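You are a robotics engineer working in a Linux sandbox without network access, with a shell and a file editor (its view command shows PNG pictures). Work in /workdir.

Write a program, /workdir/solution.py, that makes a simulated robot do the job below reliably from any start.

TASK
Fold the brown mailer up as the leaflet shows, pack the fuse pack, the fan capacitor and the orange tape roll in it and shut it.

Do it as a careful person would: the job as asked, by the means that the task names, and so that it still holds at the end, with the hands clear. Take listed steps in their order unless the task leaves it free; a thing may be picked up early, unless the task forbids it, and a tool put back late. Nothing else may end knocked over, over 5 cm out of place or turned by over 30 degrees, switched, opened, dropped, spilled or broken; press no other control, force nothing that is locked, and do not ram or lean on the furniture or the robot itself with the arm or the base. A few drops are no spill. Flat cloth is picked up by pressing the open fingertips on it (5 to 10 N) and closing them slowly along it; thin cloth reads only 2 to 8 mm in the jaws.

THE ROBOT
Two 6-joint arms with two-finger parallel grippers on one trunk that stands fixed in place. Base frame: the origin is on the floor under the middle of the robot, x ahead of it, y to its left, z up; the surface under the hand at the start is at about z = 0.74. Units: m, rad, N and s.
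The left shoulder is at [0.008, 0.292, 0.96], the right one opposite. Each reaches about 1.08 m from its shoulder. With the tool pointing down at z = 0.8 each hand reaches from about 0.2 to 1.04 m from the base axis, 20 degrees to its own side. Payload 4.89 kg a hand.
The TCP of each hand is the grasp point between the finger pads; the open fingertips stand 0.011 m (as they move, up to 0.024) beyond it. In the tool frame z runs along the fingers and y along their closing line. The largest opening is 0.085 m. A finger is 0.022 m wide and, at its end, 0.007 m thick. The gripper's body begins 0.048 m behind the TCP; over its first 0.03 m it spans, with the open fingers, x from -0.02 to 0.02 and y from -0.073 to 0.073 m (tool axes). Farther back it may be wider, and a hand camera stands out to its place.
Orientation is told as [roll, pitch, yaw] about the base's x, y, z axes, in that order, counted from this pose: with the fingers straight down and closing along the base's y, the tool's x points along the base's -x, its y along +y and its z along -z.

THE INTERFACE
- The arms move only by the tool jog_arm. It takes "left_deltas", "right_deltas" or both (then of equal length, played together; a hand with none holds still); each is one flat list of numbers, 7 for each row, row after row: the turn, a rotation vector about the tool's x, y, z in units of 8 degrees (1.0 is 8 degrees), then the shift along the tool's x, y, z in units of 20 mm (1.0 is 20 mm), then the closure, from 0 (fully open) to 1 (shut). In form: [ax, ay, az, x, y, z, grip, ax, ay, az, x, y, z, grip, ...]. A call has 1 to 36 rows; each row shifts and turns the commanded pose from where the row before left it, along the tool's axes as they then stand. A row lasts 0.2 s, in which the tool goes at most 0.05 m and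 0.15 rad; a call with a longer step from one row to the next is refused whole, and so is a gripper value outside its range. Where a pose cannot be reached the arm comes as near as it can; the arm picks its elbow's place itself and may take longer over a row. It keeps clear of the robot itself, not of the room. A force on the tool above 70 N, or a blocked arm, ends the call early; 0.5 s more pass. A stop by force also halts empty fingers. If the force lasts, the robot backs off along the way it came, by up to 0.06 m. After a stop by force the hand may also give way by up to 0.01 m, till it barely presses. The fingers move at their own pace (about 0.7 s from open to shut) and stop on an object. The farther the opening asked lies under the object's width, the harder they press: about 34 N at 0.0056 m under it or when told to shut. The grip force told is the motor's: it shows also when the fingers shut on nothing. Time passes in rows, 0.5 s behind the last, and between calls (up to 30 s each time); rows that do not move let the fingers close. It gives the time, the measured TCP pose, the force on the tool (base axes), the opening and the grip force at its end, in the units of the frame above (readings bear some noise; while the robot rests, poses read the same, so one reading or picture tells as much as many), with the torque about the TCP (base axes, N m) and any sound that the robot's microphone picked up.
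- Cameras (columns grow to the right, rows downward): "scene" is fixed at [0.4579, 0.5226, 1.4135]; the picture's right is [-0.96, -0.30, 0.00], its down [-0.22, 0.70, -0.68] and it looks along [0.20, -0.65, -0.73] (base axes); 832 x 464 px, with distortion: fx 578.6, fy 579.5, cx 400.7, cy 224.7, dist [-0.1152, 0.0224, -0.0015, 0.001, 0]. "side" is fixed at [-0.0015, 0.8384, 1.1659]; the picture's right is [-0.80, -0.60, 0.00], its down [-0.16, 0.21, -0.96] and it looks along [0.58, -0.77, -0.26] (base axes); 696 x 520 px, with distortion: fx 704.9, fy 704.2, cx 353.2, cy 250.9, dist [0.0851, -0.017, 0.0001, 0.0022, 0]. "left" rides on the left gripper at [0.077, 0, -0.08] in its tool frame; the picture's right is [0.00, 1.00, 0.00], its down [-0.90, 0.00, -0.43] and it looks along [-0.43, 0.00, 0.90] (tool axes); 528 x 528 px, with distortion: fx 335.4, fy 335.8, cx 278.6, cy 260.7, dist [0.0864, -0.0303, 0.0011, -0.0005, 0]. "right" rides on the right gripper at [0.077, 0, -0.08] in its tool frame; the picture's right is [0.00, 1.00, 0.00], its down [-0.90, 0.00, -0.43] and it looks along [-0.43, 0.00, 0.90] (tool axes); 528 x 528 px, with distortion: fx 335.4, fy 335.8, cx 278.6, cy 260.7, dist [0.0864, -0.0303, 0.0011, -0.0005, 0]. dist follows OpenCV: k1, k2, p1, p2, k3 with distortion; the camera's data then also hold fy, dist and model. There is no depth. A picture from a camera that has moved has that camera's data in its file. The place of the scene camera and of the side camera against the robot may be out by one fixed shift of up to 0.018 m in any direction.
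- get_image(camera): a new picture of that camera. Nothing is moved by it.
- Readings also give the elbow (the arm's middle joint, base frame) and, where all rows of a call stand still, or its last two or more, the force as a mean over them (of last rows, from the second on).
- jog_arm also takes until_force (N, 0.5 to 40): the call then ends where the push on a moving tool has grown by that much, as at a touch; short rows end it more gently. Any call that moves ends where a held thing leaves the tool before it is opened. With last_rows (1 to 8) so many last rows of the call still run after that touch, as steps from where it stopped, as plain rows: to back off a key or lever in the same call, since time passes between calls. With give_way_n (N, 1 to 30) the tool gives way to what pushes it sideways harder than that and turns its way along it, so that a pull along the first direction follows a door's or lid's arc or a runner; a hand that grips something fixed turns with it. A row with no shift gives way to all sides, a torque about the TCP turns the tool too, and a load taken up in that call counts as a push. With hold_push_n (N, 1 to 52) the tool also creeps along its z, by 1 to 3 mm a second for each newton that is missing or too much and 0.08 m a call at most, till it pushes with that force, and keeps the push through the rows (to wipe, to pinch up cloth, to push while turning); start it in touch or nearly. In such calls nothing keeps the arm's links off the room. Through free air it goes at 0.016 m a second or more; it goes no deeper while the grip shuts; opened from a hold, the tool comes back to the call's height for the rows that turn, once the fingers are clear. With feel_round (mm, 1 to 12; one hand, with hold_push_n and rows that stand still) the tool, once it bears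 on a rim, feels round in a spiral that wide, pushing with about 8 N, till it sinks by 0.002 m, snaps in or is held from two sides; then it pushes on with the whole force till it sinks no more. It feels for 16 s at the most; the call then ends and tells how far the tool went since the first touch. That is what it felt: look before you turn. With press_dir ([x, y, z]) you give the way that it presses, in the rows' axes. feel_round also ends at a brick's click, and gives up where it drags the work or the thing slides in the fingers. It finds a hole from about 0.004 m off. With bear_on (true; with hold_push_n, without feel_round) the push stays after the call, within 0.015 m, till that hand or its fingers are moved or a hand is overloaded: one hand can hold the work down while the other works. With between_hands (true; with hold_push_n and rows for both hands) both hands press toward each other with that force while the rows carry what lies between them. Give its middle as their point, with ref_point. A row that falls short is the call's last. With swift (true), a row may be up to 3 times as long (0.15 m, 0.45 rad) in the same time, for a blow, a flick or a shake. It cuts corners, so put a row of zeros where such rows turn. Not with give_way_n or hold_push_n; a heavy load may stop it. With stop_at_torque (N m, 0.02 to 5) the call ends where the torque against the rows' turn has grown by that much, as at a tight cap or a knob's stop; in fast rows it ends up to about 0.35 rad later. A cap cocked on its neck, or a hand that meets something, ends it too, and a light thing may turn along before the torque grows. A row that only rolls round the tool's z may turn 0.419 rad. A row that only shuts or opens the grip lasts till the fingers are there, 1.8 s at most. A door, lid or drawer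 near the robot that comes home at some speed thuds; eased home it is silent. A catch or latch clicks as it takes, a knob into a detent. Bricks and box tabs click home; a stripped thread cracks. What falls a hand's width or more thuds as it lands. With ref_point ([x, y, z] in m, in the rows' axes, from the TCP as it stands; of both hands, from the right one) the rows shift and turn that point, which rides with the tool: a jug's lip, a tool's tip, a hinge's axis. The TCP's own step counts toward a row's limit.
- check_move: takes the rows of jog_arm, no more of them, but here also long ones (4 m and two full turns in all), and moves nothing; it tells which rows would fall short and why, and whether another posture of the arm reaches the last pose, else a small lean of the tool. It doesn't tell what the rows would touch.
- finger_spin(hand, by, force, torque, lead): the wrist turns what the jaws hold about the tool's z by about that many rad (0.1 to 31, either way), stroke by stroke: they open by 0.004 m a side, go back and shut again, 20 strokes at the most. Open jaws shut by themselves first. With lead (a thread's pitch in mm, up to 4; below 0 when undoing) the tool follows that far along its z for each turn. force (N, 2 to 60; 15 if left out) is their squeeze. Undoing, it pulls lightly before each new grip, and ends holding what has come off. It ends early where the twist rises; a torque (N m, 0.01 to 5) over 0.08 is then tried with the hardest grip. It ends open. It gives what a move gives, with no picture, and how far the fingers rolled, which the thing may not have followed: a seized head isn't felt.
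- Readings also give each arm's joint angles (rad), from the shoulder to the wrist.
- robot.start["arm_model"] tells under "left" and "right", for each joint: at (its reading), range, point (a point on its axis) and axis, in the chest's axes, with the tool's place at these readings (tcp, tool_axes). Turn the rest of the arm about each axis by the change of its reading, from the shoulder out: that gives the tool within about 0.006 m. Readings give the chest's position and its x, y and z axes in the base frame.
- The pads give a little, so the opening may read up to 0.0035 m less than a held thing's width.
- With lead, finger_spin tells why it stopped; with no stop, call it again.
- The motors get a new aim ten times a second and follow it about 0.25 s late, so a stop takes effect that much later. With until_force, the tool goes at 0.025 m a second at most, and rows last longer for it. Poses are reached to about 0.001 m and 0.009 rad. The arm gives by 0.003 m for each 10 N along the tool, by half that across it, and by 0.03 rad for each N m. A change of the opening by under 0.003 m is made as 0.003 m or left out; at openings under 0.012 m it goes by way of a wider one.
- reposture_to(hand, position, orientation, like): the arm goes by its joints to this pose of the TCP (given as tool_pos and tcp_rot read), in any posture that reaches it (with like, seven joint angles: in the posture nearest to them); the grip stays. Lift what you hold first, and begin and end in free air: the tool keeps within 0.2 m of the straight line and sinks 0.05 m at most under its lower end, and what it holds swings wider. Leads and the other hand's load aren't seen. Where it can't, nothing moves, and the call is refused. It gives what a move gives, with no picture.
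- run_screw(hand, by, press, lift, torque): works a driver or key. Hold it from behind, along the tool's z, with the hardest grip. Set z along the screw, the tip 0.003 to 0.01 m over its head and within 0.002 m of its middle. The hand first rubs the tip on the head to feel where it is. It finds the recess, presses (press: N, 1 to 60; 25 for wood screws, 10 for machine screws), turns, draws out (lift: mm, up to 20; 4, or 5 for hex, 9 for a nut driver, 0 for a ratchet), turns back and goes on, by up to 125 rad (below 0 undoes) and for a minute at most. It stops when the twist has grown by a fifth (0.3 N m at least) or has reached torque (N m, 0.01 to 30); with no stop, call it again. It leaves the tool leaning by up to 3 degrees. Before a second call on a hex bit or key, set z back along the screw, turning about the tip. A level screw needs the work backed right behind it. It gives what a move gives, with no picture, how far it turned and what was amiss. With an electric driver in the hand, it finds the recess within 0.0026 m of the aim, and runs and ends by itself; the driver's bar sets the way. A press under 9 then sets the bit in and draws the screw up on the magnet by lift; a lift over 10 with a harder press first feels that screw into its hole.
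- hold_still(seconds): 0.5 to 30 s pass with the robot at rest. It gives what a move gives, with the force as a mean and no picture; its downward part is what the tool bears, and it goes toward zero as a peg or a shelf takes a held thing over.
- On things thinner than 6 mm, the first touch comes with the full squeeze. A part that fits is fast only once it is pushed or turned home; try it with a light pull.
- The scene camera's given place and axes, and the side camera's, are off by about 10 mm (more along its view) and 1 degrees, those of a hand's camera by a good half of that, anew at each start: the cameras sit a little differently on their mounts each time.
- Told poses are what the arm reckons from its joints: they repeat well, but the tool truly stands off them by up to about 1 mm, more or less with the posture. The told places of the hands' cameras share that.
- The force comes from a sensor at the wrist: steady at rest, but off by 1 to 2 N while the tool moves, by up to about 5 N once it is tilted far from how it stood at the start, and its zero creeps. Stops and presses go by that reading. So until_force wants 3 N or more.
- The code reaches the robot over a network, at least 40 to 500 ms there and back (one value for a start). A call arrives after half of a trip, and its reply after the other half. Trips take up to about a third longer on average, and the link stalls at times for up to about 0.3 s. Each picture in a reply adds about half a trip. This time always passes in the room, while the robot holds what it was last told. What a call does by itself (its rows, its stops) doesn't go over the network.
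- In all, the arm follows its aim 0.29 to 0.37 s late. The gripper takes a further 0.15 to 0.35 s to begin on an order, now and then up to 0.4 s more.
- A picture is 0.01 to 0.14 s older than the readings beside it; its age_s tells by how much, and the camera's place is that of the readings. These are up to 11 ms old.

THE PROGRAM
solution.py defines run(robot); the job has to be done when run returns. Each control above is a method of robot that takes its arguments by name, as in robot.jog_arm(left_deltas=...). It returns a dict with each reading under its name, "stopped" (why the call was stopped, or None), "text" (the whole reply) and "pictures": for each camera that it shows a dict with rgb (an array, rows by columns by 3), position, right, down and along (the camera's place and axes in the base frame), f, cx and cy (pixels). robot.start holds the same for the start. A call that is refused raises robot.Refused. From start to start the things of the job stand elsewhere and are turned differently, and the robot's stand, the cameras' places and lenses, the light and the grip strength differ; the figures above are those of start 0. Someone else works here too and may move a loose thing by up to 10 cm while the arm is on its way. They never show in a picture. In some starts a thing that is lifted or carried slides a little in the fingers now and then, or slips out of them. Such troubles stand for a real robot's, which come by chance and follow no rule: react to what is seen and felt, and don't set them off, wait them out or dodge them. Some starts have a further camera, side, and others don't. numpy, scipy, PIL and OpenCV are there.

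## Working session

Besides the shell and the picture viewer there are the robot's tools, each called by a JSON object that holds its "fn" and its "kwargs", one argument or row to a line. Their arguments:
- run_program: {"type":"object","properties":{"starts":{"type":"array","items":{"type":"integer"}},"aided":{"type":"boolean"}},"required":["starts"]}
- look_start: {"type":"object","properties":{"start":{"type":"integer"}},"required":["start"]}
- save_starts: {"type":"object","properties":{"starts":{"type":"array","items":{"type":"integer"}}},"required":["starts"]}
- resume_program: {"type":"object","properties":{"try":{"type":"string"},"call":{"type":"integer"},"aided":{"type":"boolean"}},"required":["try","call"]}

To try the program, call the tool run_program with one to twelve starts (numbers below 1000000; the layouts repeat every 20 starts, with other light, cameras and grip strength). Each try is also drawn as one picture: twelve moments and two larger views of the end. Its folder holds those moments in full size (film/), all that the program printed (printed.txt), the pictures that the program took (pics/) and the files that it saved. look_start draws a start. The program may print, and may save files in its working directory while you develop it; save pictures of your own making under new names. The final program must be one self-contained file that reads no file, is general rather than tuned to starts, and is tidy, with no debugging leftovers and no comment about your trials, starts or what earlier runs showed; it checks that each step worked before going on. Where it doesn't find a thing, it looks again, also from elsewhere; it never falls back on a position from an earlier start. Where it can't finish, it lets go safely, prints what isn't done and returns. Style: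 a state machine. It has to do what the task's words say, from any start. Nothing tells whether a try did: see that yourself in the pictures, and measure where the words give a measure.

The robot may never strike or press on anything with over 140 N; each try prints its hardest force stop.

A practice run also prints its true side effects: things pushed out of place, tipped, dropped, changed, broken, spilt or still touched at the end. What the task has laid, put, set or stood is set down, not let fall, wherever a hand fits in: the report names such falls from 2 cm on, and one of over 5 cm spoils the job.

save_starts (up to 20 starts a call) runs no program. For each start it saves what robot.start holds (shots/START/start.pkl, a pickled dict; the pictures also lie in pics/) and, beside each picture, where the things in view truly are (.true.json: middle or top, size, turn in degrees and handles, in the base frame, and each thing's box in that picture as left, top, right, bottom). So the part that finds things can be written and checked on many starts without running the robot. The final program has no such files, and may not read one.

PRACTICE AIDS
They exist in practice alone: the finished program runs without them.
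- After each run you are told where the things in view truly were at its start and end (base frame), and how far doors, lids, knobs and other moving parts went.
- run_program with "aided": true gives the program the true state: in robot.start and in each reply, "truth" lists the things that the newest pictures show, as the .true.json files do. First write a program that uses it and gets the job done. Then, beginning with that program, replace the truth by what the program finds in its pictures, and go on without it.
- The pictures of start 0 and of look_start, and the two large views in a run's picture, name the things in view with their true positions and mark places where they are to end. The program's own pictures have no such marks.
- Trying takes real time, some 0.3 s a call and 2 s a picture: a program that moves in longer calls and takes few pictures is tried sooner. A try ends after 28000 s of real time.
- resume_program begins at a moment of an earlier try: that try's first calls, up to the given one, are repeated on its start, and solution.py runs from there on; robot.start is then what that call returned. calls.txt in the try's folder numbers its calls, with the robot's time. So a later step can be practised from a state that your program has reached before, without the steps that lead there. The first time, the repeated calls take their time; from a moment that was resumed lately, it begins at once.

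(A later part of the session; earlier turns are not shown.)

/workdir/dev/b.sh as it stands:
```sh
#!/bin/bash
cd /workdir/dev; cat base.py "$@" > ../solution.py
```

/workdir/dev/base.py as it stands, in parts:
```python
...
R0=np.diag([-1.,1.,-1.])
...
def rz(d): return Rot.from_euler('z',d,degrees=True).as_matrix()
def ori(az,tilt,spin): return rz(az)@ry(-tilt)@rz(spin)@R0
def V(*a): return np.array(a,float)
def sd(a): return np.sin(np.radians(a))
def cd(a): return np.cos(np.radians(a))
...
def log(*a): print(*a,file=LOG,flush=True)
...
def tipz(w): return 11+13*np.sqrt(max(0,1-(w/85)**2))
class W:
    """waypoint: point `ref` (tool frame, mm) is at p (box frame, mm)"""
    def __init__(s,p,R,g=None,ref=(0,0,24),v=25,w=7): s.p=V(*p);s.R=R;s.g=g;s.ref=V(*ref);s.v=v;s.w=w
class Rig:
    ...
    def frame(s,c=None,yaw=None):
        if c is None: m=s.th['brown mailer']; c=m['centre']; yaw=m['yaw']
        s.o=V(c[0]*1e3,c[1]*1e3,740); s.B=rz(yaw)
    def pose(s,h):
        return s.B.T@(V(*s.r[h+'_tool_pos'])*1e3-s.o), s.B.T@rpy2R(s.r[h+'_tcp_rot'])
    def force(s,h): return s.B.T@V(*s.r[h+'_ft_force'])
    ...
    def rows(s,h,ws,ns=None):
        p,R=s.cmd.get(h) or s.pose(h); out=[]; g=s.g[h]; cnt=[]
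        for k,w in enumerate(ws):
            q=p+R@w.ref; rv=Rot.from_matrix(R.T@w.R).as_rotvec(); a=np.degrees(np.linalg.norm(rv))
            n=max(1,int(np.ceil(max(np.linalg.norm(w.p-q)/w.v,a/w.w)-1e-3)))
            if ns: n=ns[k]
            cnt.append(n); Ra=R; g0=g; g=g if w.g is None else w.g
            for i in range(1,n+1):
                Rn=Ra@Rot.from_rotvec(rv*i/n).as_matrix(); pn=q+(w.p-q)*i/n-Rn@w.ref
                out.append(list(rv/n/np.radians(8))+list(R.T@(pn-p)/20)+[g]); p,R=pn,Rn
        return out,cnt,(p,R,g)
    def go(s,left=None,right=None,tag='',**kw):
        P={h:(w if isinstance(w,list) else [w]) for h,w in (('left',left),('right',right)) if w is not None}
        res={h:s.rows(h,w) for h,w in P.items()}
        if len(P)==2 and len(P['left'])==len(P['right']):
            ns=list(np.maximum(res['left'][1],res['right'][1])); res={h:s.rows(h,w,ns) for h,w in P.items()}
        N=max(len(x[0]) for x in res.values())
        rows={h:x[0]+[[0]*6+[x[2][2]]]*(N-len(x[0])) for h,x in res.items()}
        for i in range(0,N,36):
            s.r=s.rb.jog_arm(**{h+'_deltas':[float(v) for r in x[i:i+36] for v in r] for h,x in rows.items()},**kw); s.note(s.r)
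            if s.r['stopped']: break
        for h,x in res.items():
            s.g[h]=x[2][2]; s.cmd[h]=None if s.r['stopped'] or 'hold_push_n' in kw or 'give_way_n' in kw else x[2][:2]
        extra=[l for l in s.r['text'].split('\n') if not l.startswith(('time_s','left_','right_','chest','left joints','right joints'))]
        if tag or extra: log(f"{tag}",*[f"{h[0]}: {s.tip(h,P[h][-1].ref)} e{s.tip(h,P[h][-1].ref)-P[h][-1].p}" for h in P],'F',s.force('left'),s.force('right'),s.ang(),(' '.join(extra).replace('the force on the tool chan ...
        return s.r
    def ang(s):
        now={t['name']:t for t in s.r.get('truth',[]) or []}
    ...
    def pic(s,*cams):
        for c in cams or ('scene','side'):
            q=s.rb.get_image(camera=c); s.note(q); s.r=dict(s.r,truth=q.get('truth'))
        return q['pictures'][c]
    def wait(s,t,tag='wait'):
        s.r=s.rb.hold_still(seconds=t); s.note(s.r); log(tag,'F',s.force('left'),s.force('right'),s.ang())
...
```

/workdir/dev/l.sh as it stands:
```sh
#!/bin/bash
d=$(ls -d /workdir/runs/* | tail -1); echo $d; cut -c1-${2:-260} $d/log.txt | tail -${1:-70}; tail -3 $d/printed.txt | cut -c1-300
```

```bash
cd /workdir/dev; cat >> base.py <<'E'
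def servo(s,h,F,n=3,tag='servo'):
    """shift the commanded pose until the force on the tool is F (box frame)"""
    for i in range(n):
        p,R=s.cmd[h]; d=(s.force(h)-V(*F))*0.27
        if np.abs(d).max()<0.35: break
        w=W(p+d,R,ref=(0,0,0),v=4); s.go(**{h:[w,w,w]},tag=tag)
E
cat > e4.py <<'E'
def run(robot):
    s=Rig(robot); s.frame([0.622,-0.077],-67)
    D=ori(180,30,90)
    O=ori(90,0,0); ref=(-11,0,24); X=-40
    s.go(left=W((X,-133,150),O,1,ref),right=W((50,0,150),D,1))
    s.go(left=W((X,-133,15),O,1,ref),right=W((50,0,10),D,1))
    s.pic()
    s.go(right=W((50,0,3),D,1));servo(s,'right',(0,0,20),2);servo(s,'right',(0,0,40),4)
    s.go(left=W((X,-133,0.3),O,1,ref),tag='down')
    s.go(left=W((X,-127,0.3),O,1,ref),tag='near')
    H=-54+1; L=73-6
    def arc(a,r,O=O,**k): return W((X,H-r*cd(a),0.3+r*sd(a)),O,1,ref,**k)
    for a in (0,4,8,12,16,20,25,30,40,50):
        s.go(left=[arc(a-4,L,v=2),arc(a,L,v=2),arc(a,L),arc(a,L),arc(a,L)][a==0:],tag=f'{a}')
    s.go(left=arc(50,85),tag='off'); s.wait(1);s.wait(5);s.pic()
    if abs(s.th['brown mailer front wall']['now'])<10:
        s.go(left=W((-50,0,30),O,1));s.go(left=W((-50,0,0),O,1,v=3),tag='fr')
        for y in (3,6,9,12): s.go(left=[W((-50,y,0),O,1,v=1)]*3,tag='fr')
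        return
    T=ori(90,40,0)
    s.go(left=[W((X,-150,60),T,1,ref),W((X,-150,15.5),T,1,ref),W((X,-125,15.5),T,1,ref)],tag='under')
    def arc2(a,t): return W((X,H-55*cd(a)-1.5*sd(a),1.5+55*sd(a)-1.5*cd(a)),ori(90,t,0),1,ref)
    s.go(left=[arc2(20,40),arc2(40,40),arc2(50,40)],tag='50')
    a0=50
    for A in (70,90,110,130,150):
        s.go(left=[arc2(a,40 if a<70 else 25) for a in range(a0+10,A+1,10)]+[arc2(A,25)]*3,tag=f'{A}')
        a0=max(50,A-60) if A>70 else 30
        s.go(left=[arc2(a,40 if a<70 else 25) for a in range(A-10,a0-1,-10)],tag='back'); s.wait(2); s.pic('side')
E
./b.sh e4.py
```

```text
(no output)
```

{"fn": "run_program", "kwargs": {
  "starts": [2],
  "aided": true
}}

```text
start 2: the program ran to its end; ended at 69 s after 34 calls; force stops 0; side effects: pk box is still touched; picture: runs/010_start2/film.png
truly, at the start (base frame, m): brown mailer middle [0.622, -0.077, 0.741], turned -67.0 degrees; fuse pack middle [0.741, 0.404, 0.749], turned -167.0 degrees; brown mailer inside top [0.626, -0.075, 0.743], turned -67.0 degrees; fan capacitor middle [0.609, -0.319, 0.749], turned 147.0 degrees; orange tape roll middle [0.833, -0.352, 0.749], turned -52.0 degrees; brown mailer left inner wall middle [0.541, 0.116, 0.741], turned to 0.0 degrees (shut 90.0, open 0.0); brown mailer left wall top middle [0.556, 0.08, 0.741], turned to 0.0 degrees (shut 90.0, open 0.0); brown mailer left outer wall middle [0.572, 0.043, 0.741], turned to -0.0 degrees (shut 90.0, open 0.0); brown mailer left back ear middle [0.66, 0.063, 0.741], turned to 0.0 degrees (shut 90.0, open 0.0); brown mailer left front ear middle [0.496, -0.006, 0.741], turned to -0.0 degrees (shut 90.0, open 0.0); brown mailer left lid wing middle [0.745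, 0.093, 0.741], turned to 0.0 degrees (shut 90.0, open 0.0); brown mailer back wall middle [0.706, -0.041, 0.741], turned to -0.0 degrees (shut 90.0, open 0.0); brown mailer front wall middle [0.539, -0.112, 0.741], turned to 0.0 degrees (shut 90.0, open 0.0); brown mailer right front ear middle [0.585, -0.216, 0.741], turned to -0.0 degrees (shut 90.0, open 0.0); brown mailer right inner wall middle [0.704, -0.269, 0.741], turned to 0.0 degrees (shut 90.0, open 0.0); brown mailer right wall top middle [0.689, -0.233, 0.741], turned to 0.0 degrees (shut 90.0, open 0.0)
truly, at the end (base frame, m): brown mailer middle [0.624, -0.076, 0.741], turned -68.0 degrees; fuse pack middle [0.741, 0.404, 0.749], turned -167.0 degrees; brown mailer inside top [0.628, -0.075, 0.743], turned -68.0 degrees; fan capacitor middle [0.609, -0.319, 0.749], turned 147.0 degrees; orange tape roll middle [0.833, -0.352, 0.749], turned -52.0 degrees; brown mailer right outer wall middle [0.673, -0.197, 0.742], turned to 0.0 degrees (shut 90.0, open 0.0); brown mailer left outer wall middle [0.575, 0.044, 0.742], turned to 0.1 degrees (shut 90.0, open 0.0); brown mailer back wall middle [0.708, -0.042, 0.741], turned to 0.0 degrees (shut 90.0, open 0.0); brown mailer right front ear middle [0.585, -0.215, 0.742], turned to 0.0 degrees (shut 90.0, open 0.0); brown mailer left back ear middle [0.664, 0.063, 0.742], turned to 0.0 degrees (shut 90.0, open 0.0); brown mailer right back ear middle [0.75, -0.148, 0.742], turned to 0.0 degrees (shut 90.0, open 0.0); brown mailer right wall top middle [0.688, -0.233, 0.742], turned to -0.0 degrees (shut 90.0, open 0.0); brown mailer front wall middle [0.541, -0.11, 0.742], turned to 0.9 degrees (shut 90.0, open 0.0); brown mailer left front ear middle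 [0.499, -0.004, 0.742], turned to 0.0 degrees (shut 90.0, open 0.0); brown mailer left wall top middle [0.56, 0.081, 0.742], turned to -0.0 degrees (shut 90.0, open 0.0); brown mailer right inner wall middle [0.703, -0.27, 0.742], turned to -0.0 degrees (shut 90.0, open 0.0)
truly, parts that move: brown mailer left inner wall turns from 90 (shut) to 0 (open) degrees: 0 at the start, 0 to 0 on the way, 0 at the end; brown mailer left wall top turns from 90 (shut) to 0 (open) degrees: 0 at the start, 0 to 0 on the way, -0 at the end; brown mailer left outer wall turns from 90 (shut) to 0 (open) degrees: -0 at the start, -0 to 0.1 on the way, 0.1 at the end; brown mailer left back ear turns from 90 (shut) to 0 (open) degrees: 0 at the start, 0 to 0 on the way, 0 at the end; brown mailer left front ear turns from 90 (shut) to 0 (open) degrees: -0 at the start, -0 to -0 on the way, 0 at the end; brown mailer left lid wing turns from 90 (shut) to 0 (open) degrees: 0 at the start, 0 to 0 on the way, 0 at the end; brown mailer back wall turns from 90 (shut) to 0 (open) degrees: -0 at the start, -0 to -0 on the way, 0 at the end; brown mailer front wall turns from 90 (shut) to 0 (open) degrees: 0 at the start, 0 to 0.9 on the way, 0.9 at the end
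```

```bash
cd /workdir; dev/l.sh 70 200
```

```text
/workdir/runs/010_start2
servo r: [63.  -0.1 24.7] e[ 1.5 -0.5  4.6] F [ 0.3 -0.   0.8] [-0.4 -3.6 15.8]  |[0 1 1] -67 t0 
servo r: [63.1 -0.1 24.6] e[1.7 0.5 5.7] F [0.2 0.1 0.8] [-0.9 -1.4 16.8]  |[0 1 1] -67 t0 
servo r: [63.1 -0.2 24.2] e[ 2.1  0.8 11.5] F [ 0.3 -0.   0.9] [-2.7 -2.1 30.6]  |[0 1 1] -67 t0 
servo r: [63.1 -0.2 24.2] e[ 2.8  1.4 14.1] F [-0.1  0.3  1.1] [-0.7 -3.5 35.9]  |[0 1 1] -67 t0 
servo r: [63.1 -0.3 24.1] e[ 2.9  2.3 15.1] F [-0.1  0.1  0.8] [-1.5 -1.8 40.4]  |[0 1 1] -67 t0 
servo r: [63.1 -0.4 24.2] e[ 3.3  2.6 15.1] F [0.1 0.1 1.1] [ 0.3  1.9 37.3]  |[0 1 1] -67 t0 
down l: [ -40.1 -133.7    1.6] e[-0.1 -0.7  1.3] F [-0.2  0.4  0.9] [ 0.4  1.8 37.3]  |[0 1 1] -67 t0 
near l: [ -40.1 -127.6    1. ] e[-0.1 -0.6  0.7] F [-0.6 -0.6  0.5] [ 0.5  1.7 37. ]  |[0 1 1] -67 t0 
0 l: [ -40.1 -125.3    1.3] e[-0.1 -5.3  1. ] F [ -2.  -12.1   3.1] [ 0.4  2.9 36.6]  |[-1  1  1] -67 t0 
4 l: [ -39.8 -119.8    5.7] e[0.2 0.  0.8] F [ 0.4 -1.1  0.6] [ 0.6  1.6 39.1]  |[0 2 1] -68 t0 
8 l: [ -39.6 -119.6   10.3] e[ 0.4 -0.2  0.7] F [-0.3 -0.6 -0.3] [ 0.4  1.7 39.3]  |[0 2 1] -68 t0 
12 l: [ -40.2 -118.8   14.9] e[-0.2 -0.3  0.7] F [-0.5  0.1 -0.1] [ 0.3  1.6 39.3]  |[0 2 1] -68 t0 
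16 l: [ -40.  -117.6   19.5] e[ 0.  -0.2  0.8] F [-0.2 -0.2 -0.3] [ 0.5  1.6 39.2]  |[0 2 1] -68 t0 
20 l: [ -40.  -115.9   24.3] e[-0.   0.   1.1] F [-0.  -0.3  0.1] [ 0.5  1.9 39.5]  |[0 2 1] -68 t0 
25 l: [ -39.9 -113.9   29. ] e[ 0.1 -0.2  0.4] F [-0.1 -0.4 -0.3] [ 0.7  1.8 39.3]  |[0 2 1] -68 t0 
30 l: [ -40.2 -111.7   34.5] e[-0.2 -0.7  0.7] F [-0.5 -0.2  0. ] [ 0.5  1.7 39.2]  |[0 2 1] -68 t0 
40 l: [ -40.1 -104.3   44.7] e[-0.1  0.   1.4] F [-0.4 -0.5 -0.1] [ 0.4  1.8 39.2]  |[0 2 1] -68 t0 
50 l: [-40.  -96.1  52.7] e[-0.  -0.   1.1] F [ 0.6 -0.5 -0.6] [ 0.6  1.9 39.5]  |[0 2 1] -68 t0 
off l: [ -40.  -106.9   66. ] e[-0.   0.7  0.6] F [-0.2  0.1  0.1] [ 0.2  1.9 39.4]  |[0 2 1] -68 t0 
wait F [0.1 0.6 0.1] [ 0.6  1.8 39.4]  |[0 2 1] -68 t0
wait F [-0.3  0.3  0.1] [ 0.2  1.5 39.3]  |[0 2 1] -68 t0
fr l: [-50.5  -0.    3.2] e[-0.5 -0.   3.2] F [-1.2 -1.3  5.8] [ 0.5  2.  38.9]  |[0 2 1] -68 t0 
fr l: [-49.3   2.3   3. ] e[ 0.7 -0.7  3. ] F [-0.2 -3.3  5.4] [ 0.1  2.1 38.8]  |[0 2 1] -68 t0 
fr l: [-49.5   5.3   3.3] e[ 0.5 -0.7  3.3] F [-0.4 -3.8  6.1] [ 0.2  2.1 38.9]  |[0 2 1] -68 t0 
fr l: [-49.3   7.8   3.1] e[ 0.7 -1.2  3.1] F [-0.6 -3.1  6.5] [ 0.3  2.2 38.9]  |[0 2 1] -68 t0 
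fr l: [-49.3  11.    3.3] e[ 0.7 -1.   3.3] F [ 0.  -4.   6.2] [ 0.3  2.2 38.7]  |[0 2 1] -68 t0 
```

```bash
cd /workdir/dev; cat > e4.py <<'E'
def run(robot):
    s=Rig(robot); s.frame([0.622,-0.077],-67)
    D=ori(180,35,90); X=-50
    s.go(left=W((X,-133,150),ori(90,0,90),1),right=W((60,0,150),D,1))
    s.go(left=W((X,-133,25),ori(90,0,90),1),right=W((60,0,10),D,1))
    s.pic()
    s.go(right=W((60,0,3),D,1));servo(s,'right',(0,0,20),1,'');servo(s,'right',(0,0,35),3,'')
    H=-54+1; L=73-4.5
    for tilt,g,ref,z0,As in ((0,1,(0,7,24),.3,(0,4,8,12,16)),(8,0,(0,-42.6,11),1,(0,4,8,12,16,20,30,40,50))):
        O=ori(90,tilt,-90); log('---',O@V(*ref))
        s.go(left=W((X,-133,25),O,g,ref))
        s.go(left=W((X,-133,z0),O,g,ref),tag='down')
        s.go(left=W((X,-127,z0),O,g,ref),tag='near')
        def arc(a,r,**k): return W((X,H-r*cd(a),z0+r*sd(a)),O,g,ref,**k)
        for a in As:
            s.go(left=[arc(a-4,L,v=2),arc(a,L,v=2),arc(a,L),arc(a,L),arc(a,L)][a==0:],tag=f'{a}')
        s.go(left=arc(a,85),tag='off'); s.wait(1);s.wait(5)
    s.pic()
    if abs(s.th['brown mailer front wall']['now'])<10: return
    T=ori(90,40,-90); ref=(0,7,24)
    s.go(left=[W((X,-150,60),T,1,ref),W((X,-150,12),T,1,ref),W((X,-125,12),T,1,ref)],tag='under')
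    def arc2(a,t): return W((X,H-55*cd(a)-1.5*sd(a),1.5+55*sd(a)-1.5*cd(a)),ori(90,t,-90),1,ref)
    s.go(left=[arc2(20,40),arc2(40,40),arc2(50,40)],tag='50')
    a0=50
    for A in (70,90,110,130,150):
        s.go(left=[arc2(a,40 if a<70 else 25) for a in range(a0+10,A+1,10)]+[arc2(A,25)]*3,tag=f'{A}')
        a0=max(50,A-60) if A>70 else 30
        s.go(left=[arc2(a,40 if a<70 else 25) for a in range(A-10,a0-1,-10)],tag='back'); s.wait(2); s.pic('side')
E
./b.sh e4.py
```

```text
(no output)
```

{"fn": "run_program", "kwargs": {
  "starts": [2],
  "aided": true
}}

```text
start 2: the program ran to its end; ended at 82 s after 37 calls; force stops 0; side effects: pk box is still touched; picture: runs/011_start2/film.png
truly, at the start (base frame, m): brown mailer middle [0.622, -0.077, 0.741], turned -67.0 degrees; fuse pack middle [0.741, 0.404, 0.749], turned -167.0 degrees; brown mailer inside top [0.626, -0.075, 0.743], turned -67.0 degrees; fan capacitor middle [0.609, -0.319, 0.749], turned 147.0 degrees; orange tape roll middle [0.833, -0.352, 0.749], turned -52.0 degrees; brown mailer left inner wall middle [0.541, 0.116, 0.741], turned to 0.0 degrees (shut 90.0, open 0.0); brown mailer left wall top middle [0.556, 0.08, 0.741], turned to 0.0 degrees (shut 90.0, open 0.0); brown mailer left outer wall middle [0.572, 0.043, 0.741], turned to -0.0 degrees (shut 90.0, open 0.0); brown mailer left back ear middle [0.66, 0.063, 0.741], turned to 0.0 degrees (shut 90.0, open 0.0); brown mailer left front ear middle [0.496, -0.006, 0.741], turned to -0.0 degrees (shut 90.0, open 0.0); brown mailer left lid wing middle [0.745, 0.093, 0.741], turned to 0.0 degrees (shut 90.0, open 0.0); brown mailer back wall middle [0.706, -0.041, 0.741], turned to -0.0 degrees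 (shut 90.0, open 0.0); brown mailer front wall middle [0.539, -0.112, 0.741], turned to 0.0 degrees (shut 90.0, open 0.0); brown mailer right front ear middle [0.585, -0.216, 0.741], turned to -0.0 degrees (shut 90.0, open 0.0); brown mailer right inner wall middle [0.704, -0.269, 0.741], turned to 0.0 degrees (shut 90.0, open 0.0); brown mailer right wall top middle [0.689, -0.233, 0.741], turned to 0.0 degrees (shut 90.0, open 0.0)
truly, at the end (base frame, m): brown mailer middle [0.623, -0.076, 0.741], turned -67.0 degrees; fuse pack middle [0.741, 0.404, 0.749], turned -167.0 degrees; brown mailer inside top [0.627, -0.075, 0.743], turned -67.0 degrees; fan capacitor middle [0.609, -0.319, 0.749], turned 147.0 degrees; orange tape roll middle [0.833, -0.352, 0.749], turned -52.0 degrees; brown mailer right outer wall middle [0.674, -0.196, 0.741], turned to 0.0 degrees (shut 90.0, open 0.0); brown mailer front wall middle [0.54, -0.112, 0.741], turned to 0.0 degrees (shut 90.0, open 0.0); brown mailer right wall top middle [0.689, -0.233, 0.741], turned to -0.0 degrees (shut 90.0, open 0.0); brown mailer right front ear middle [0.586, -0.216, 0.741], turned to 0.0 degrees (shut 90.0, open 0.0); brown mailer right back ear middle [0.75, -0.146, 0.742], turned to 0.0 degrees (shut 90.0, open 0.0); brown mailer left front ear middle [0.497, -0.006, 0.742], turned to 0.0 degrees (shut 90.0, open 0.0); brown mailer back wall middle [0.707, -0.041, 0.741], turned to 0.0 degrees (shut 90.0, open 0.0); brown mailer left outer wall middle [0.572, 0.043, 0.741], turned to -0.0 degrees (shut 90.0, open 0.0); brown mailer right inner wall middle [0.705, -0.269, 0.741], turned to -0.0 degrees (shut 90.0, open 0.0); brown mailer left wall top middle [0.557, 0.08, 0.741], turned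 to -0.0 degrees (shut 90.0, open 0.0); brown mailer right lid wing middle [0.83, -0.107, 0.741], turned to 0.0 degrees (shut 90.0, open 0.0)
truly, parts that move: brown mailer left inner wall turns from 90 (shut) to 0 (open) degrees: 0 at the start, 0 to 0 on the way, -0 at the end; brown mailer left wall top turns from 90 (shut) to 0 (open) degrees: 0 at the start, 0 to 0 on the way, -0 at the end; brown mailer left outer wall turns from 90 (shut) to 0 (open) degrees: -0 at the start, -0 to -0 on the way, -0 at the end; brown mailer left back ear turns from 90 (shut) to 0 (open) degrees: 0 at the start, 0 to 0 on the way, 0 at the end; brown mailer left front ear turns from 90 (shut) to 0 (open) degrees: -0 at the start, -0 to -0 on the way, 0 at the end; brown mailer left lid wing turns from 90 (shut) to 0 (open) degrees: 0 at the start, 0 to 0 on the way, 0 at the end; brown mailer back wall turns from 90 (shut) to 0 (open) degrees: -0 at the start, -0 to -0 on the way, 0 at the end; brown mailer front wall turns from 90 (shut) to 0 (open) degrees: 0 at the start, 0 to 0 on the way, 0 at the end
```

```bash
cd /workdir; dev/l.sh 70 200
```

```text
/workdir/runs/011_start2
--- [  0.   7. -24.]
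down l: [ -50.4 -134.     1.1] e[-0.4 -1.   0.8] F [-0.7 -0.   0.6] [-1.1 -2.  33.3]  |[-1  1  1] -67 t0 
near l: [ -50.2 -128.3    1.5] e[-0.2 -1.3  1.2] F [-0.2 -0.6  0. ] [-0.8 -1.6 33.7]  |[-1  1  1] -67 t0 
0 l: [ -50.  -122.6    2.9] e[ 0.  -1.1  2.6] F [ 0.3 -1.8  3.2] [-1.3 -1.5 33.2]  |[-1  1  1] -67 t0 
4 l: [ -49.7 -122.5    6.1] e[ 0.3 -1.2  1. ] F [-0.3 -0.2  0. ] [-1.4 -1.8 33.2]  |[-1  1  1] -67 t0 
8 l: [ -50.4 -121.2   10.4] e[-0.4 -0.3  0.6] F [-0.1 -0.6  0. ] [-1.1 -1.6 33.3]  |[-1  1  1] -67 t0 
12 l: [ -50.2 -120.8   15.4] e[-0.2 -0.8  0.9] F [-0.7 -0.   0.1] [-1.  -1.4 33.2]  |[-1  1  1] -67 t0 
16 l: [ -50.4 -119.2   20. ] e[-0.4 -0.3  0.8] F [-0.6 -0.5 -0.3] [-1.  -1.4 33.1]  |[-1  1  1] -67 t0 
off l: [ -49.6 -134.6   24.2] e[0.4 0.1 0.5] F [-0.3  0.  -0.1] [-1.3 -1.2 32.9]  |[-1  1  1] -67 t0 
wait F [-0.6  0.1 -0.1] [-1.1 -1.3 33.2]  |[-1  1  1] -67 t0
wait F [-0.1  0.   0.2] [-1.6 -0.1 35.6]  |[-1  1  1] -67 t0
--- [  0.  -40.7 -16.8]
down l: [ -49.  -133.6    2.3] e[ 1.  -0.6  1.3] F [-0.4  0.6  0.8] [-1.5  0.1 35.3]  |[-1  1  1] -67 t0 
near l: [ -49.4 -127.4    1.8] e[ 0.6 -0.4  0.8] F [ 0.1 -0.3  0.4] [-1.7  0.1 35.6]  |[-1  1  1] -67 t0 
0 l: [ -49.3 -122.4    3.3] e[ 0.7 -0.9  2.3] F [ 0.1 -1.2  2.5] [-1.8  0.2 35.1]  |[-1  1  1] -67 t0 
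4 l: [ -49.3 -121.9    7.1] e[ 0.7 -0.6  1.3] F [ 0.8 -0.4  0.3] [-1.7  0.2 35.2]  |[-1  1  1] -67 t0 
8 l: [ -49.4 -120.9   10.9] e[ 0.6 -0.1  0.4] F [ 0.  -0.4  0. ] [-1.9  0.3 35.6]  |[-1  1  1] -67 t0 
12 l: [ -49.4 -120.6   15.7] e[ 0.6 -0.6  0.5] F [ 0.  -0.2  0.2] [-1.7  0.3 35.4]  |[-1  1  1] -67 t0 
16 l: [ -49.3 -119.4   20.7] e[ 0.7 -0.6  0.8] F [0.4 0.  0. ] [-1.9  0.3 35.4]  |[-1  1  1] -67 t0 
20 l: [ -49.  -117.4   25.1] e[ 1.  -0.   0.7] F [ 0.1 -0.6 -0.4] [-1.6  0.3 35.1]  |[-1  1  1] -67 t0 
30 l: [ -49.6 -112.7   35.4] e[ 0.4 -0.4  0.2] F [ 0.2 -0.5 -0.2] [-2.   0.4 35.2]  |[-1  1  1] -67 t0 
40 l: [ -49.2 -106.3   45.6] e[ 0.8 -0.9  0.6] F [ 0.3 -0.6  0.5] [-1.7  0.3 35. ]  |[-1  1  1] -67 t0 
50 l: [-49.4 -97.4  54. ] e[ 0.6 -0.4  0.6] F [ 0.2 -0.6 -0.3] [-1.8  0.8 35.2]  |[-1  1  1] -67 t0 
off l: [ -49.4 -107.9   66.6] e[ 0.6 -0.2  0.5] F [ 0.5  0.9 -0.5] [-1.9  0.2 35.5]  |[-1  1  1] -67 t0 
wait F [ 0.6  1.1 -0.5] [-2.   0.5 35.2]  |[-1  1  1] -67 t0
wait F [ 0.3  1.  -0.2] [-2.1  0.8 35.1]  |[-1  1  1] -67 t0
```

```bash
cd /workdir/dev; cat > e4.py <<'E'
def run(robot):
    s=Rig(robot); s.frame([0.622,-0.077],-67)
    D=ori(180,35,90); X=-50
    s.go(left=W((X,-133,150),ori(90,0,90),1),right=W((60,0,150),D,1))
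    s.go(left=W((X,-133,25),ori(90,0,90),1),right=W((60,0,10),D,1))
    s.pic()
    s.go(right=W((60,0,3),D,1));servo(s,'right',(0,0,20),1,'');servo(s,'right',(0,0,35),3,'')
    H=-54+1; L=73-4
    for tilt,spin,g,ref,z0,As in ((0,-90,1,(0,7,24),-1.5,(3,6,12)),(0,0,1,(-11,0,24),-1.5,(3,6,12)),(8,-90,0,(0,-42.6,11),-.7,(3,6,12,20,30,40,50))):
        O=ori(90,tilt,spin); log('---',O@V(*ref))
        s.go(left=W((X,-130,25),O,g,ref));s.go(left=W((X,-130,4),O,g,ref))
        s.go(left=W((X,-130,z0),O,g,ref,v=2),tag='down')
        for y in (-126,-124,H-L): s.go(left=W((X,y,z0),O,g,ref,v=1),tag='in')
        def arc(a,r,**k): return W((X,H-r*cd(a),r*sd(a)),O,g,ref,**k)
        a0=0
        for a in As:
            s.go(left=[arc(b,L,v=1.3) for b in range(a0,a+1)]+[arc(a,L)]*3,tag=f'{a}'); a0=a
        s.go(left=arc(a,85),tag='off'); s.wait(3)
    s.pic()
    if abs(s.th['brown mailer front wall']['now'])<10: return
    T=ori(90,40,-90); ref=(0,7,24)
    s.go(left=[W((X,-150,60),T,1,ref),W((X,-150,12),T,1,ref),W((X,-125,12),T,1,ref)],tag='under')
    def arc2(a,t): return W((X,H-55*cd(a)-1.5*sd(a),1.5+55*sd(a)-1.5*cd(a)),ori(90,t,-90),1,ref)
    s.go(left=[arc2(20,40),arc2(40,40),arc2(50,40)],tag='50')
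    a0=50
    for A in (70,90,110,130,150):
        s.go(left=[arc2(a,40 if a<70 else 25) for a in range(a0+10,A+1,10)]+[arc2(A,25)]*3,tag=f'{A}')
        a0=max(50,A-60) if A>70 else 30
        s.go(left=[arc2(a,40 if a<70 else 25) for a in range(A-10,a0-1,-10)],tag='back'); s.wait(2); s.pic('side')
E
./b.sh e4.py
```

```text
(no output)
```

{"fn": "run_program", "kwargs": {
  "starts": [2],
  "aided": true
}}

```text
start 2: the program ran to its end; ended at 106 s after 48 calls; force stops 0; side effects: pk box is still touched; picture: runs/012_start2/film.png
truly, at the start (base frame, m): brown mailer middle [0.622, -0.077, 0.741], turned -67.0 degrees; fuse pack middle [0.741, 0.404, 0.749], turned -167.0 degrees; brown mailer inside top [0.626, -0.075, 0.743], turned -67.0 degrees; fan capacitor middle [0.609, -0.319, 0.749], turned 147.0 degrees; orange tape roll middle [0.833, -0.352, 0.749], turned -52.0 degrees; brown mailer left inner wall middle [0.541, 0.116, 0.741], turned to 0.0 degrees (shut 90.0, open 0.0); brown mailer left wall top middle [0.556, 0.08, 0.741], turned to 0.0 degrees (shut 90.0, open 0.0); brown mailer left outer wall middle [0.572, 0.043, 0.741], turned to -0.0 degrees (shut 90.0, open 0.0); brown mailer left back ear middle [0.66, 0.063, 0.741], turned to 0.0 degrees (shut 90.0, open 0.0); brown mailer left front ear middle [0.496, -0.006, 0.741], turned to -0.0 degrees (shut 90.0, open 0.0); brown mailer left lid wing middle [0.745, 0.093, 0.741], turned to 0.0 degrees (shut 90.0, open 0.0); brown mailer back wall middle [0.706, -0.041, 0.741], turned to -0.0 degrees (shut 90.0, open 0.0); brown mailer front wall middle [0.539, -0.112, 0.741], turned to 0.0 degrees (shut 90.0, open 0.0); brown mailer right front ear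 middle [0.585, -0.216, 0.741], turned to -0.0 degrees (shut 90.0, open 0.0); brown mailer right inner wall middle [0.704, -0.269, 0.741], turned to 0.0 degrees (shut 90.0, open 0.0); brown mailer right wall top middle [0.689, -0.233, 0.741], turned to 0.0 degrees (shut 90.0, open 0.0)
truly, at the end (base frame, m): brown mailer middle [0.624, -0.076, 0.741], turned -67.0 degrees; fuse pack middle [0.741, 0.404, 0.749], turned -167.0 degrees; brown mailer inside top [0.627, -0.075, 0.743], turned -67.0 degrees; fan capacitor middle [0.609, -0.319, 0.749], turned 147.0 degrees; orange tape roll middle [0.833, -0.352, 0.749], turned -52.0 degrees; brown mailer right outer wall middle [0.674, -0.196, 0.741], turned to 0.0 degrees (shut 90.0, open 0.0); brown mailer front wall middle [0.54, -0.111, 0.742], turned to 0.9 degrees (shut 90.0, open 0.0); brown mailer right wall top middle [0.689, -0.233, 0.741], turned to -0.0 degrees (shut 90.0, open 0.0); brown mailer right front ear middle [0.585, -0.216, 0.742], turned to 0.0 degrees (shut 90.0, open 0.0); brown mailer right back ear middle [0.75, -0.147, 0.742], turned to 0.0 degrees (shut 90.0, open 0.0); brown mailer left front ear middle [0.497, -0.005, 0.742], turned to -0.0 degrees (shut 90.0, open 0.0); brown mailer back wall middle [0.707, -0.041, 0.741], turned to 0.0 degrees (shut 90.0, open 0.0); brown mailer left outer wall middle [0.573, 0.044, 0.741], turned to -0.0 degrees (shut 90.0, open 0.0); brown mailer right inner wall middle [0.704, -0.269, 0.741], turned to -0.0 degrees (shut 90.0, open 0.0); brown mailer left wall top middle [0.558, 0.08, 0.741], turned to -0.0 degrees (shut 90.0, open 0.0); brown mailer right lid wing middle [0.831, -0.108, 0.741], turned to 0.0 degrees (shut 90.0, open 0.0)
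truly, parts that move: brown mailer left inner wall turns from 90 (shut) to 0 (open) degrees: 0 at the start, 0 to 0 on the way, 0 at the end; brown mailer left wall top turns from 90 (shut) to 0 (open) degrees: 0 at the start, 0 to 0 on the way, -0 at the end; brown mailer left outer wall turns from 90 (shut) to 0 (open) degrees: -0 at the start, -0 to -0 on the way, -0 at the end; brown mailer left back ear turns from 90 (shut) to 0 (open) degrees: 0 at the start, 0 to 0 on the way, 0 at the end; brown mailer left front ear turns from 90 (shut) to 0 (open) degrees: -0 at the start, -0 to -0 on the way, -0 at the end; brown mailer left lid wing turns from 90 (shut) to 0 (open) degrees: 0 at the start, 0 to 0 on the way, 0 at the end; brown mailer back wall turns from 90 (shut) to 0 (open) degrees: -0 at the start, -0 to -0 on the way, 0 at the end; brown mailer front wall turns from 90 (shut) to 0 (open) degrees: 0 at the start, 0 to 6.1 on the way, 0.9 at the end
```

```bash
cd /workdir; dev/l.sh 70 200
```

```text
/workdir/runs/012_start2
--- [  0.   7. -24.]
down l: [ -50.4 -131.3    0.4] e[-0.4 -1.3  1.9] F [-1.3 -0.3  2.2] [-1.4  0.6 35.1]  |[0 1 1] -67 t0 
in l: [ -50.4 -127.8    0.1] e[-0.4 -1.8  1.6] F [-0.5 -1.5  2.5] [-1.4  0.5 35.2]  |[0 1 1] -67 t0 
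in l: [ -50.4 -125.7    0.2] e[-0.4 -1.7  1.7] F [ 0.4 -1.9  2.3] [-1.3  0.8 35.3]  |[0 1 1] -67 t0 
in l: [ -50.1 -124.7    0. ] e[-0.1 -2.7  1.5] F [ 0.9 -4.7  2.4] [-1.5  1.  35.1]  |[0 1 1] -67 t0 
3 l: [ -50.4 -124.2    3.6] e[-0.4 -2.3 -0. ] F [ 0.7 -3.7 -0.3] [-1.8  0.8 35.4] F3 |[-1  1  1] -67 t0 
6 l: [ -50.3 -123.8    7.2] e[-0.3 -2.2 -0. ] F [-0.9 -4.  -1.7] [-1.7  0.8 35.3] F5 |[-1  1  1] -67 t0 
12 l: [ -50.  -121.5   15.5] e[-0.  -1.   1.2] F [-0.4 -0.1 -0.2] [-1.3  1.1 35.3]  |[-1  1  1] -67 t0 
off l: [ -50.7 -137.3   19.5] e[-0.7 -1.1  1.8] F [-0.2 -0.  -0.1] [-1.4  0.8 35.2]  |[-1  1  1] -67 t0 
wait F [-0.1  0.1 -0.4] [-1.6  1.  35.3]  |[-1  1  1] -67 t0
--- [  0.  11. -24.]
down l: [ -50.3 -131.1    0.5] e[-0.3 -1.1  2. ] F [-0.2 -0.   1.3] [-1.7  1.4 35.4]  |[-1  1  1] -67 t0 
in l: [ -50.6 -127.     0.9] e[-0.6 -1.   2.4] F [-0.6 -0.4  1.3] [-1.6  1.1 35.1]  |[-1  1  1] -67 t0 
in l: [ -50.4 -125.3    0.3] e[-0.4 -1.3  1.8] F [-0.5 -0.6  0.6] [-1.5  1.  34.9]  |[-1  1  1] -67 t0 
in l: [ -50.5 -125.3    0.2] e[-0.5 -3.3  1.7] F [-2.2 -7.1  1.2] [-1.5  1.4 35.2]  |[-1  1  1] -67 t0 
3 l: [ -50.3 -124.9    5.1] e[-0.3 -3.   1.4] F [-1.6 -4.2 -1.1] [-1.6  1.9 35.2] F4 |[-1  1  1] -67 t0 
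6 l: [ -50.3 -124.5    7.8] e[-0.3 -2.9  0.6] F [-1.1 -5.4 -0.9] [-1.7  1.5 34.9] F6 |[-1  1  1] -67 t0 
12 l: [ -49.8 -121.7   16.3] e[ 0.2 -1.2  2. ] F [-0.8 -0.5 -0.1] [-1.6  1.4 34.9]  |[-1  1  1] -67 t0 
off l: [ -50.2 -137.6   20. ] e[-0.2 -1.5  2.3] F [-0.8 -0.1  0. ] [-1.4  1.6 34.6]  |[-1  1  1] -67 t0 
wait F [-0.6  0.1  0.1] [-1.7  1.6 35.1]  |[-1  1  1] -67 t0
--- [  0.  -40.7 -16.8]
down l: [ -50.4 -131.7    1. ] e[-0.4 -1.7  1.7] F [0.2 0.  0.9] [-1.6  2.  35.1]  |[-1  1  1] -67 t0 
in l: [ -49.9 -126.9    0.9] e[ 0.1 -0.9  1.6] F [0.2 0.1 0.4] [-1.9  1.7 35. ]  |[-1  1  1] -67 t0 
in l: [ -49.5 -125.4    1.2] e[ 0.5 -1.4  1.9] F [0.  0.  0.2] [-1.7  1.9 35.3]  |[-1  1  1] -67 t0 
in l: [ -49.9 -124.3    1. ] e[ 0.1 -2.3  1.7] F [ 1.2 -3.   0.5] [-1.6  1.6 34.9]  |[-1  1  1] -67 t0 
3 l: [ -50.3 -123.8    5.5] e[-0.3 -1.9  1.9] F [-0.1  0.1  0.7] [-1.7  1.9 35. ]  |[-1  1  1] -67 t0 
6 l: [ -50.2 -123.2    9.7] e[-0.2 -1.6  2.5] F [-0.2  0.2 -0.2] [-1.6  1.9 35.1]  |[-1  1  1] -67 t0 
12 l: [ -49.8 -121.6   16.3] e[ 0.2 -1.1  2. ] F [ 0.1 -0.2  0.1] [-1.5  1.7 35. ]  |[0 2 1] -67 t0 
20 l: [ -49.9 -118.9   25.3] e[ 0.1 -1.1  1.7] F [-0.2  0.1 -0.1] [-1.6  1.9 35. ]  |[0 2 1] -67 t0 
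30 l: [ -50.7 -114.1   36.3] e[-0.7 -1.3  1.8] F [ 0.1 -0.5 -0.2] [-1.8  1.6 35.1]  |[0 2 1] -67 t0 
40 l: [ -50.1 -107.4   46.4] e[-0.1 -1.5  2.1] F [ 0.3 -0.3  0.1] [-1.7  1.8 34.9]  |[0 2 1] -67 t0 
50 l: [-50.2 -98.2  54.2] e[-0.2 -0.9  1.4] F [-0.5 -0.6  0.3] [-1.8  2.  34.9]  |[0 2 1] -67 t0 
off l: [ -49.9 -109.    66.5] e[ 0.1 -1.3  1.4] F [ 0.2 -0.1  0.3] [-1.9  2.2 34.7]  |[0 2 1] -67 t0 
wait F [ 0.2 -0.3  0.2] [-1.8  2.  35.1]  |[0 2 1] -67 t0
```

```bash
cd /workdir/dev; python3 - <<'E'
s=open('base.py').read()
s=s.replace("        extra=[l for l","""        for h,x in res.items():
            if s.cmd[h] is not None and np.linalg.norm(s.force(h))<2.5 and not kw and not fixed:
                (p,R),(pm,Rm)=s.cmd[h],s.pose(h); d=np.abs(np.array(x[0])[:,3:6]).sum()*20
                k=0.8 if d>60 else 0.4 if d>15 else 0.2 if d>1 else 0
                s.cmd[h]=p+k*(pm-p),R@Rot.from_rotvec(0.3*k*Rot.from_matrix(R.T@Rm).as_rotvec()).as_matrix()
        extra=[l for l""")
s=s.replace("tag='',**kw):\n        P=","tag='',fixed=False,**kw):\n        P=")
open('base.py','w').write(s)
s=open('e4.py').read()
s=s.replace("((0,-90,1,(0,7,24),-1.5,(3,6,12)),(0,0,1,(-11,0,24),-1.5,(3,6,12)),(8,-90,0,(0,-42.6,11),-.7,(3,6,12,20,30,40,50)))","((0,-90,1,(0,7,24),-.7,(3,6,9,12,16,20,25,30,40,50)),)")
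s=s.replace("L=73-4","L=73-5.5").replace("v=2),tag='down')","v=2),tag='down',fixed=True)").replace("tag='in')","tag='in',fixed=True)")
open('e4.py','w').write(s)
E
./b.sh e4.py
```

```text
(no output)
```

{"fn": "run_program", "kwargs": {
  "starts": [2],
  "aided": true
}}

```text
start 2: the program ran to its end; ended at 53 s after 29 calls; force stops 0; side effects: pk box is still touched; picture: runs/013_start2/film.png
truly, at the start (base frame, m): brown mailer middle [0.622, -0.077, 0.741], turned -67.0 degrees; fuse pack middle [0.741, 0.404, 0.749], turned -167.0 degrees; brown mailer inside top [0.626, -0.075, 0.743], turned -67.0 degrees; fan capacitor middle [0.609, -0.319, 0.749], turned 147.0 degrees; orange tape roll middle [0.833, -0.352, 0.749], turned -52.0 degrees; brown mailer left inner wall middle [0.541, 0.116, 0.741], turned to 0.0 degrees (shut 90.0, open 0.0); brown mailer left wall top middle [0.556, 0.08, 0.741], turned to 0.0 degrees (shut 90.0, open 0.0); brown mailer left outer wall middle [0.572, 0.043, 0.741], turned to -0.0 degrees (shut 90.0, open 0.0); brown mailer left back ear middle [0.66, 0.063, 0.741], turned to 0.0 degrees (shut 90.0, open 0.0); brown mailer left front ear middle [0.496, -0.006, 0.741], turned to -0.0 degrees (shut 90.0, open 0.0); brown mailer left lid wing middle [0.745, 0.093, 0.741], turned to 0.0 degrees (shut 90.0, open 0.0); brown mailer back wall middle [0.706, -0.041, 0.741], turned to -0.0 degrees (shut 90.0, open 0.0); brown mailer front wall middle [0.539, -0.112, 0.741], turned to 0.0 degrees (shut 90.0, open 0.0); brown mailer right front ear middle [0.585, -0.216, 0.741], turned to -0.0 degrees (shut 90.0, open 0.0); brown mailer right inner wall middle [0.704, -0.269, 0.741], turned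 to 0.0 degrees (shut 90.0, open 0.0); brown mailer right wall top middle [0.689, -0.233, 0.741], turned to 0.0 degrees (shut 90.0, open 0.0)
truly, at the end (base frame, m): brown mailer middle [0.623, -0.076, 0.741], turned -67.0 degrees; fuse pack middle [0.741, 0.404, 0.749], turned -167.0 degrees; brown mailer inside top [0.626, -0.075, 0.743], turned -67.0 degrees; fan capacitor middle [0.609, -0.319, 0.749], turned 147.0 degrees; orange tape roll middle [0.833, -0.352, 0.749], turned -52.0 degrees; brown mailer right outer wall middle [0.674, -0.196, 0.741], turned to 0.0 degrees (shut 90.0, open 0.0); brown mailer left front ear middle [0.496, -0.006, 0.742], turned to -0.0 degrees (shut 90.0, open 0.0); brown mailer front wall middle [0.54, -0.112, 0.741], turned to 0.0 degrees (shut 90.0, open 0.0); brown mailer right wall top middle [0.689, -0.233, 0.742], turned to -0.0 degrees (shut 90.0, open 0.0); brown mailer right front ear middle [0.585, -0.216, 0.741], turned to 0.0 degrees (shut 90.0, open 0.0); brown mailer right back ear middle [0.749, -0.147, 0.741], turned to 0.0 degrees (shut 90.0, open 0.0); brown mailer back wall middle [0.706, -0.041, 0.741], turned to 0.0 degrees (shut 90.0, open 0.0); brown mailer right inner wall middle [0.704, -0.269, 0.742], turned to -0.0 degrees (shut 90.0, open 0.0); brown mailer left outer wall middle [0.572, 0.043, 0.741], turned to -0.0 degrees (shut 90.0, open 0.0); brown mailer left wall top middle [0.556, 0.08, 0.741], turned to -0.0 degrees (shut 90.0, open 0.0); brown mailer right lid wing middle [0.83, -0.107, 0.741], turned to 0.0 degrees (shut 90.0, open 0.0)
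truly, parts that move: brown mailer left inner wall turns from 90 (shut) to 0 (open) degrees: 0 at the start, 0 to 0 on the way, 0 at the end; brown mailer left wall top turns from 90 (shut) to 0 (open) degrees: 0 at the start, 0 to 0 on the way, -0 at the end; brown mailer left outer wall turns from 90 (shut) to 0 (open) degrees: -0 at the start, -0 to -0 on the way, -0 at the end; brown mailer left back ear turns from 90 (shut) to 0 (open) degrees: 0 at the start, 0 to 0 on the way, 0 at the end; brown mailer left front ear turns from 90 (shut) to 0 (open) degrees: -0 at the start, -0 to -0 on the way, -0 at the end; brown mailer left lid wing turns from 90 (shut) to 0 (open) degrees: 0 at the start, 0 to 0 on the way, 0 at the end; brown mailer back wall turns from 90 (shut) to 0 (open) degrees: -0 at the start, -0 to -0 on the way, 0 at the end; brown mailer front wall turns from 90 (shut) to 0 (open) degrees: 0 at the start, 0 to 0 on the way, 0 at the end
```

```bash
cd /workdir; dev/l.sh 70 200
```

```text
/workdir/runs/013_start2
--- [  0.   7. -24.]
 l: [ -50.6 -137.8   24.9] e[-0.6 -7.8 -0.1] F [ 0.  -0.4  0.2] [-1.4 -2.7 35.5]  |[0 1 1] -67 t0 left hand out of reach, approached as far as the arm can: row 4 (row 4: joint 6 at its end (1 is at th
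 l: [ -51.5 -137.    24.5] e[-1.5 -7.  20.5] F [-0.2 -0.3  0.1] [-1.2 -2.5 35.9]  |[0 1 1] -67 t0 left hand out of reach, approached as far as the arm can: row 1 (row 1: joint 6 at its end (1 is at th
down l: [ -56.1 -129.8   21.5] e[-6.1  0.2 22.2] F [ 0.1 -0.6  0.7] [-1.3 -2.6 35.8]  |[0 1 1] -67 t0 
in l: [ -54.9 -133.1   21.7] e[-4.9 -7.1 22.4] F [-0.6  0.1  0.6] [-1.3 -2.4 35.8]  |[0 1 1] -67 t0 
in l: [ -53.4 -134.9   21.6] e[ -3.4 -10.9  22.3] F [-0.6  0.1  0.5] [-1.1 -2.4 35.9]  |[0 1 1] -67 t0 
in l: [ -51.9 -137.5   21.3] e[ -1.9 -17.   22. ] F [-0.3  0.2  0.2] [-1.3 -2.4 35.8]  |[0 1 1] -67 t0 
3 l: [ -52.2 -137.8   26.1] e[ -2.2 -17.3  22.6] F [-0.2 -0.  -0.3] [-1.3 -2.3 35.9]  |[0 1 1] -67 t0 
6 l: [ -52.4 -137.5   25.5] e[ -2.4 -17.3  18.4] F [-0.5  0.2 -0.3] [-1.5 -2.3 36.1]  |[0 1 1] -67 t0 left hand out of reach, approached as far as the arm can: row 1 (row 1: joint 6 at its end (1 is a
9 l: [ -53.7 -135.3   24.9] e[ -3.7 -15.6  14.4] F [-0.1 -0.8  0.2] [-1.3 -2.1 35.9]  |[0 1 1] -67 t0 left hand out of reach, approached as far as the arm can: row 2 (row 2: joint 6 at its end (1 is a
12 l: [ -54.1 -134.3   25.1] e[ -4.1 -15.2  11.1] F [-0.2 -1.2 -0.2] [-1.5 -2.3 36.2]  |[0 1 1] -67 t0 left hand out of reach, approached as far as the arm can: row 1 (row 1: joint 6 at its end (1 is 
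16 l: [ -54.9 -133.    24.8] e[ -4.9 -15.1   6.2] F [-0.1 -0.3  0.1] [-1.6 -1.8 35.5]  |[0 1 1] -67 t0 left hand out of reach, approached as far as the arm can: row 1 (row 1: joint 6 at its end (1 is 
20 l: [ -55.2 -132.7   25. ] e[ -5.2 -16.2   1.9] F [-0.1 -1.  -0.1] [-1.3 -2.1 36.1]  |[0 1 1] -67 t0 left hand out of reach, approached as far as the arm can: row 1 (row 1: joint 6 at its end (1 is 
25 l: [ -56.  -131.7   24.7] e[ -6.  -17.5  -3.8] F [-0.3 -1.  -0.1] [-1.2 -2.1 35.6]  |[0 1 1] -67 t0 left hand out of reach, approached as far as the arm can: row 1 (row 1: joint 6 at its end (1 is 
30 l: [ -56.6 -130.6   25.3] e[ -6.6 -19.1  -8.4] F [-0.5 -0.7 -0.3] [-1.6 -1.7 35.8]  |[0 1 1] -67 t0 left hand out of reach, approached as far as the arm can: row 1 (row 1: joint 6 at its end (1 is 
40 l: [ -56.9 -129.8   25. ] e[ -6.9 -25.1 -18.4] F [-0.7 -0.7 -0.1] [-1.4 -1.8 35.6]  |[0 1 1] -67 t0 left hand out of reach, approached as far as the arm can: row 1 (row 1: joint 6 at its end (1 is 
50 l: [ -58.3 -130.9   36.4] e[ -8.3 -34.6 -15.3] F [-0.5 -0.2  0. ] [-1.6 -1.6 35.7]  |[0 1 1] -67 t0 
off l: [ -58.7 -130.3   36.5] e[ -8.7 -22.7 -28.6] F [-0.7 -0.3  0.4] [-1.3 -1.4 35.7]  |[0 1 1] -67 t0 left hand out of reach, approached as far as the arm can: row 1 (row 1: joint 6 at its end (1 is
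wait F [-0.6 -0.3  0.4] [-1.5 -1.4 35.9]  |[-1  1  1] -67 t0
```

```bash
cd /workdir/dev; python3 - <<'E'
s=open('base.py').read()
s=s.replace("class W:","""def split(R):
    z=-R[:,2]; ax=V(-z[1],z[0],0); n=np.linalg.norm(ax); sw=ax/n*np.arctan2(n,z[2]) if n>1e-9 else ax*0
    M=Rot.from_rotvec(-sw).as_matrix()@R@R0
    return V(sw[0],sw[1],np.arctan2(M[1,0],M[0,0]))
def join(u): return Rot.from_rotvec([u[0],u[1],0]).as_matrix()@rz(np.degrees(u[2]))@R0
class W:""")
s=s.replace("q=p+R@w.ref; rv=Rot.from_matrix(R.T@w.R).as_rotvec(); a=np.degrees(np.linalg.norm(rv))","q=p+R@w.ref; u0=split(s.B@R); u1=split(s.B@w.R); a=np.degrees(np.linalg.norm(u1-u0))")
s=s.replace("Rn=Ra@Rot.from_rotvec(rv*i/n).as_matrix(); pn","Rn=s.B.T@join(u0+(u1-u0)*i/n); rv=Rot.from_matrix(R.T@Rn).as_rotvec(); pn").replace("list(rv/n/np.radians(8))","list(rv/np.radians(8))")
s=s.replace("""        if tag or extra: log""","""        if any('out of reach' in e for e in extra): log(s.r['text']); raise RuntimeError('reach '+tag+str(extra))
        if tag or extra: log""")
open('base.py','w').write(s)
s=open('e4.py').read()
s=s.replace("ori(90,0,90)","ori(90,0,-90)")
open('e4.py','w').write(s)
E
./b.sh e4.py
```

```text
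(no output)
```

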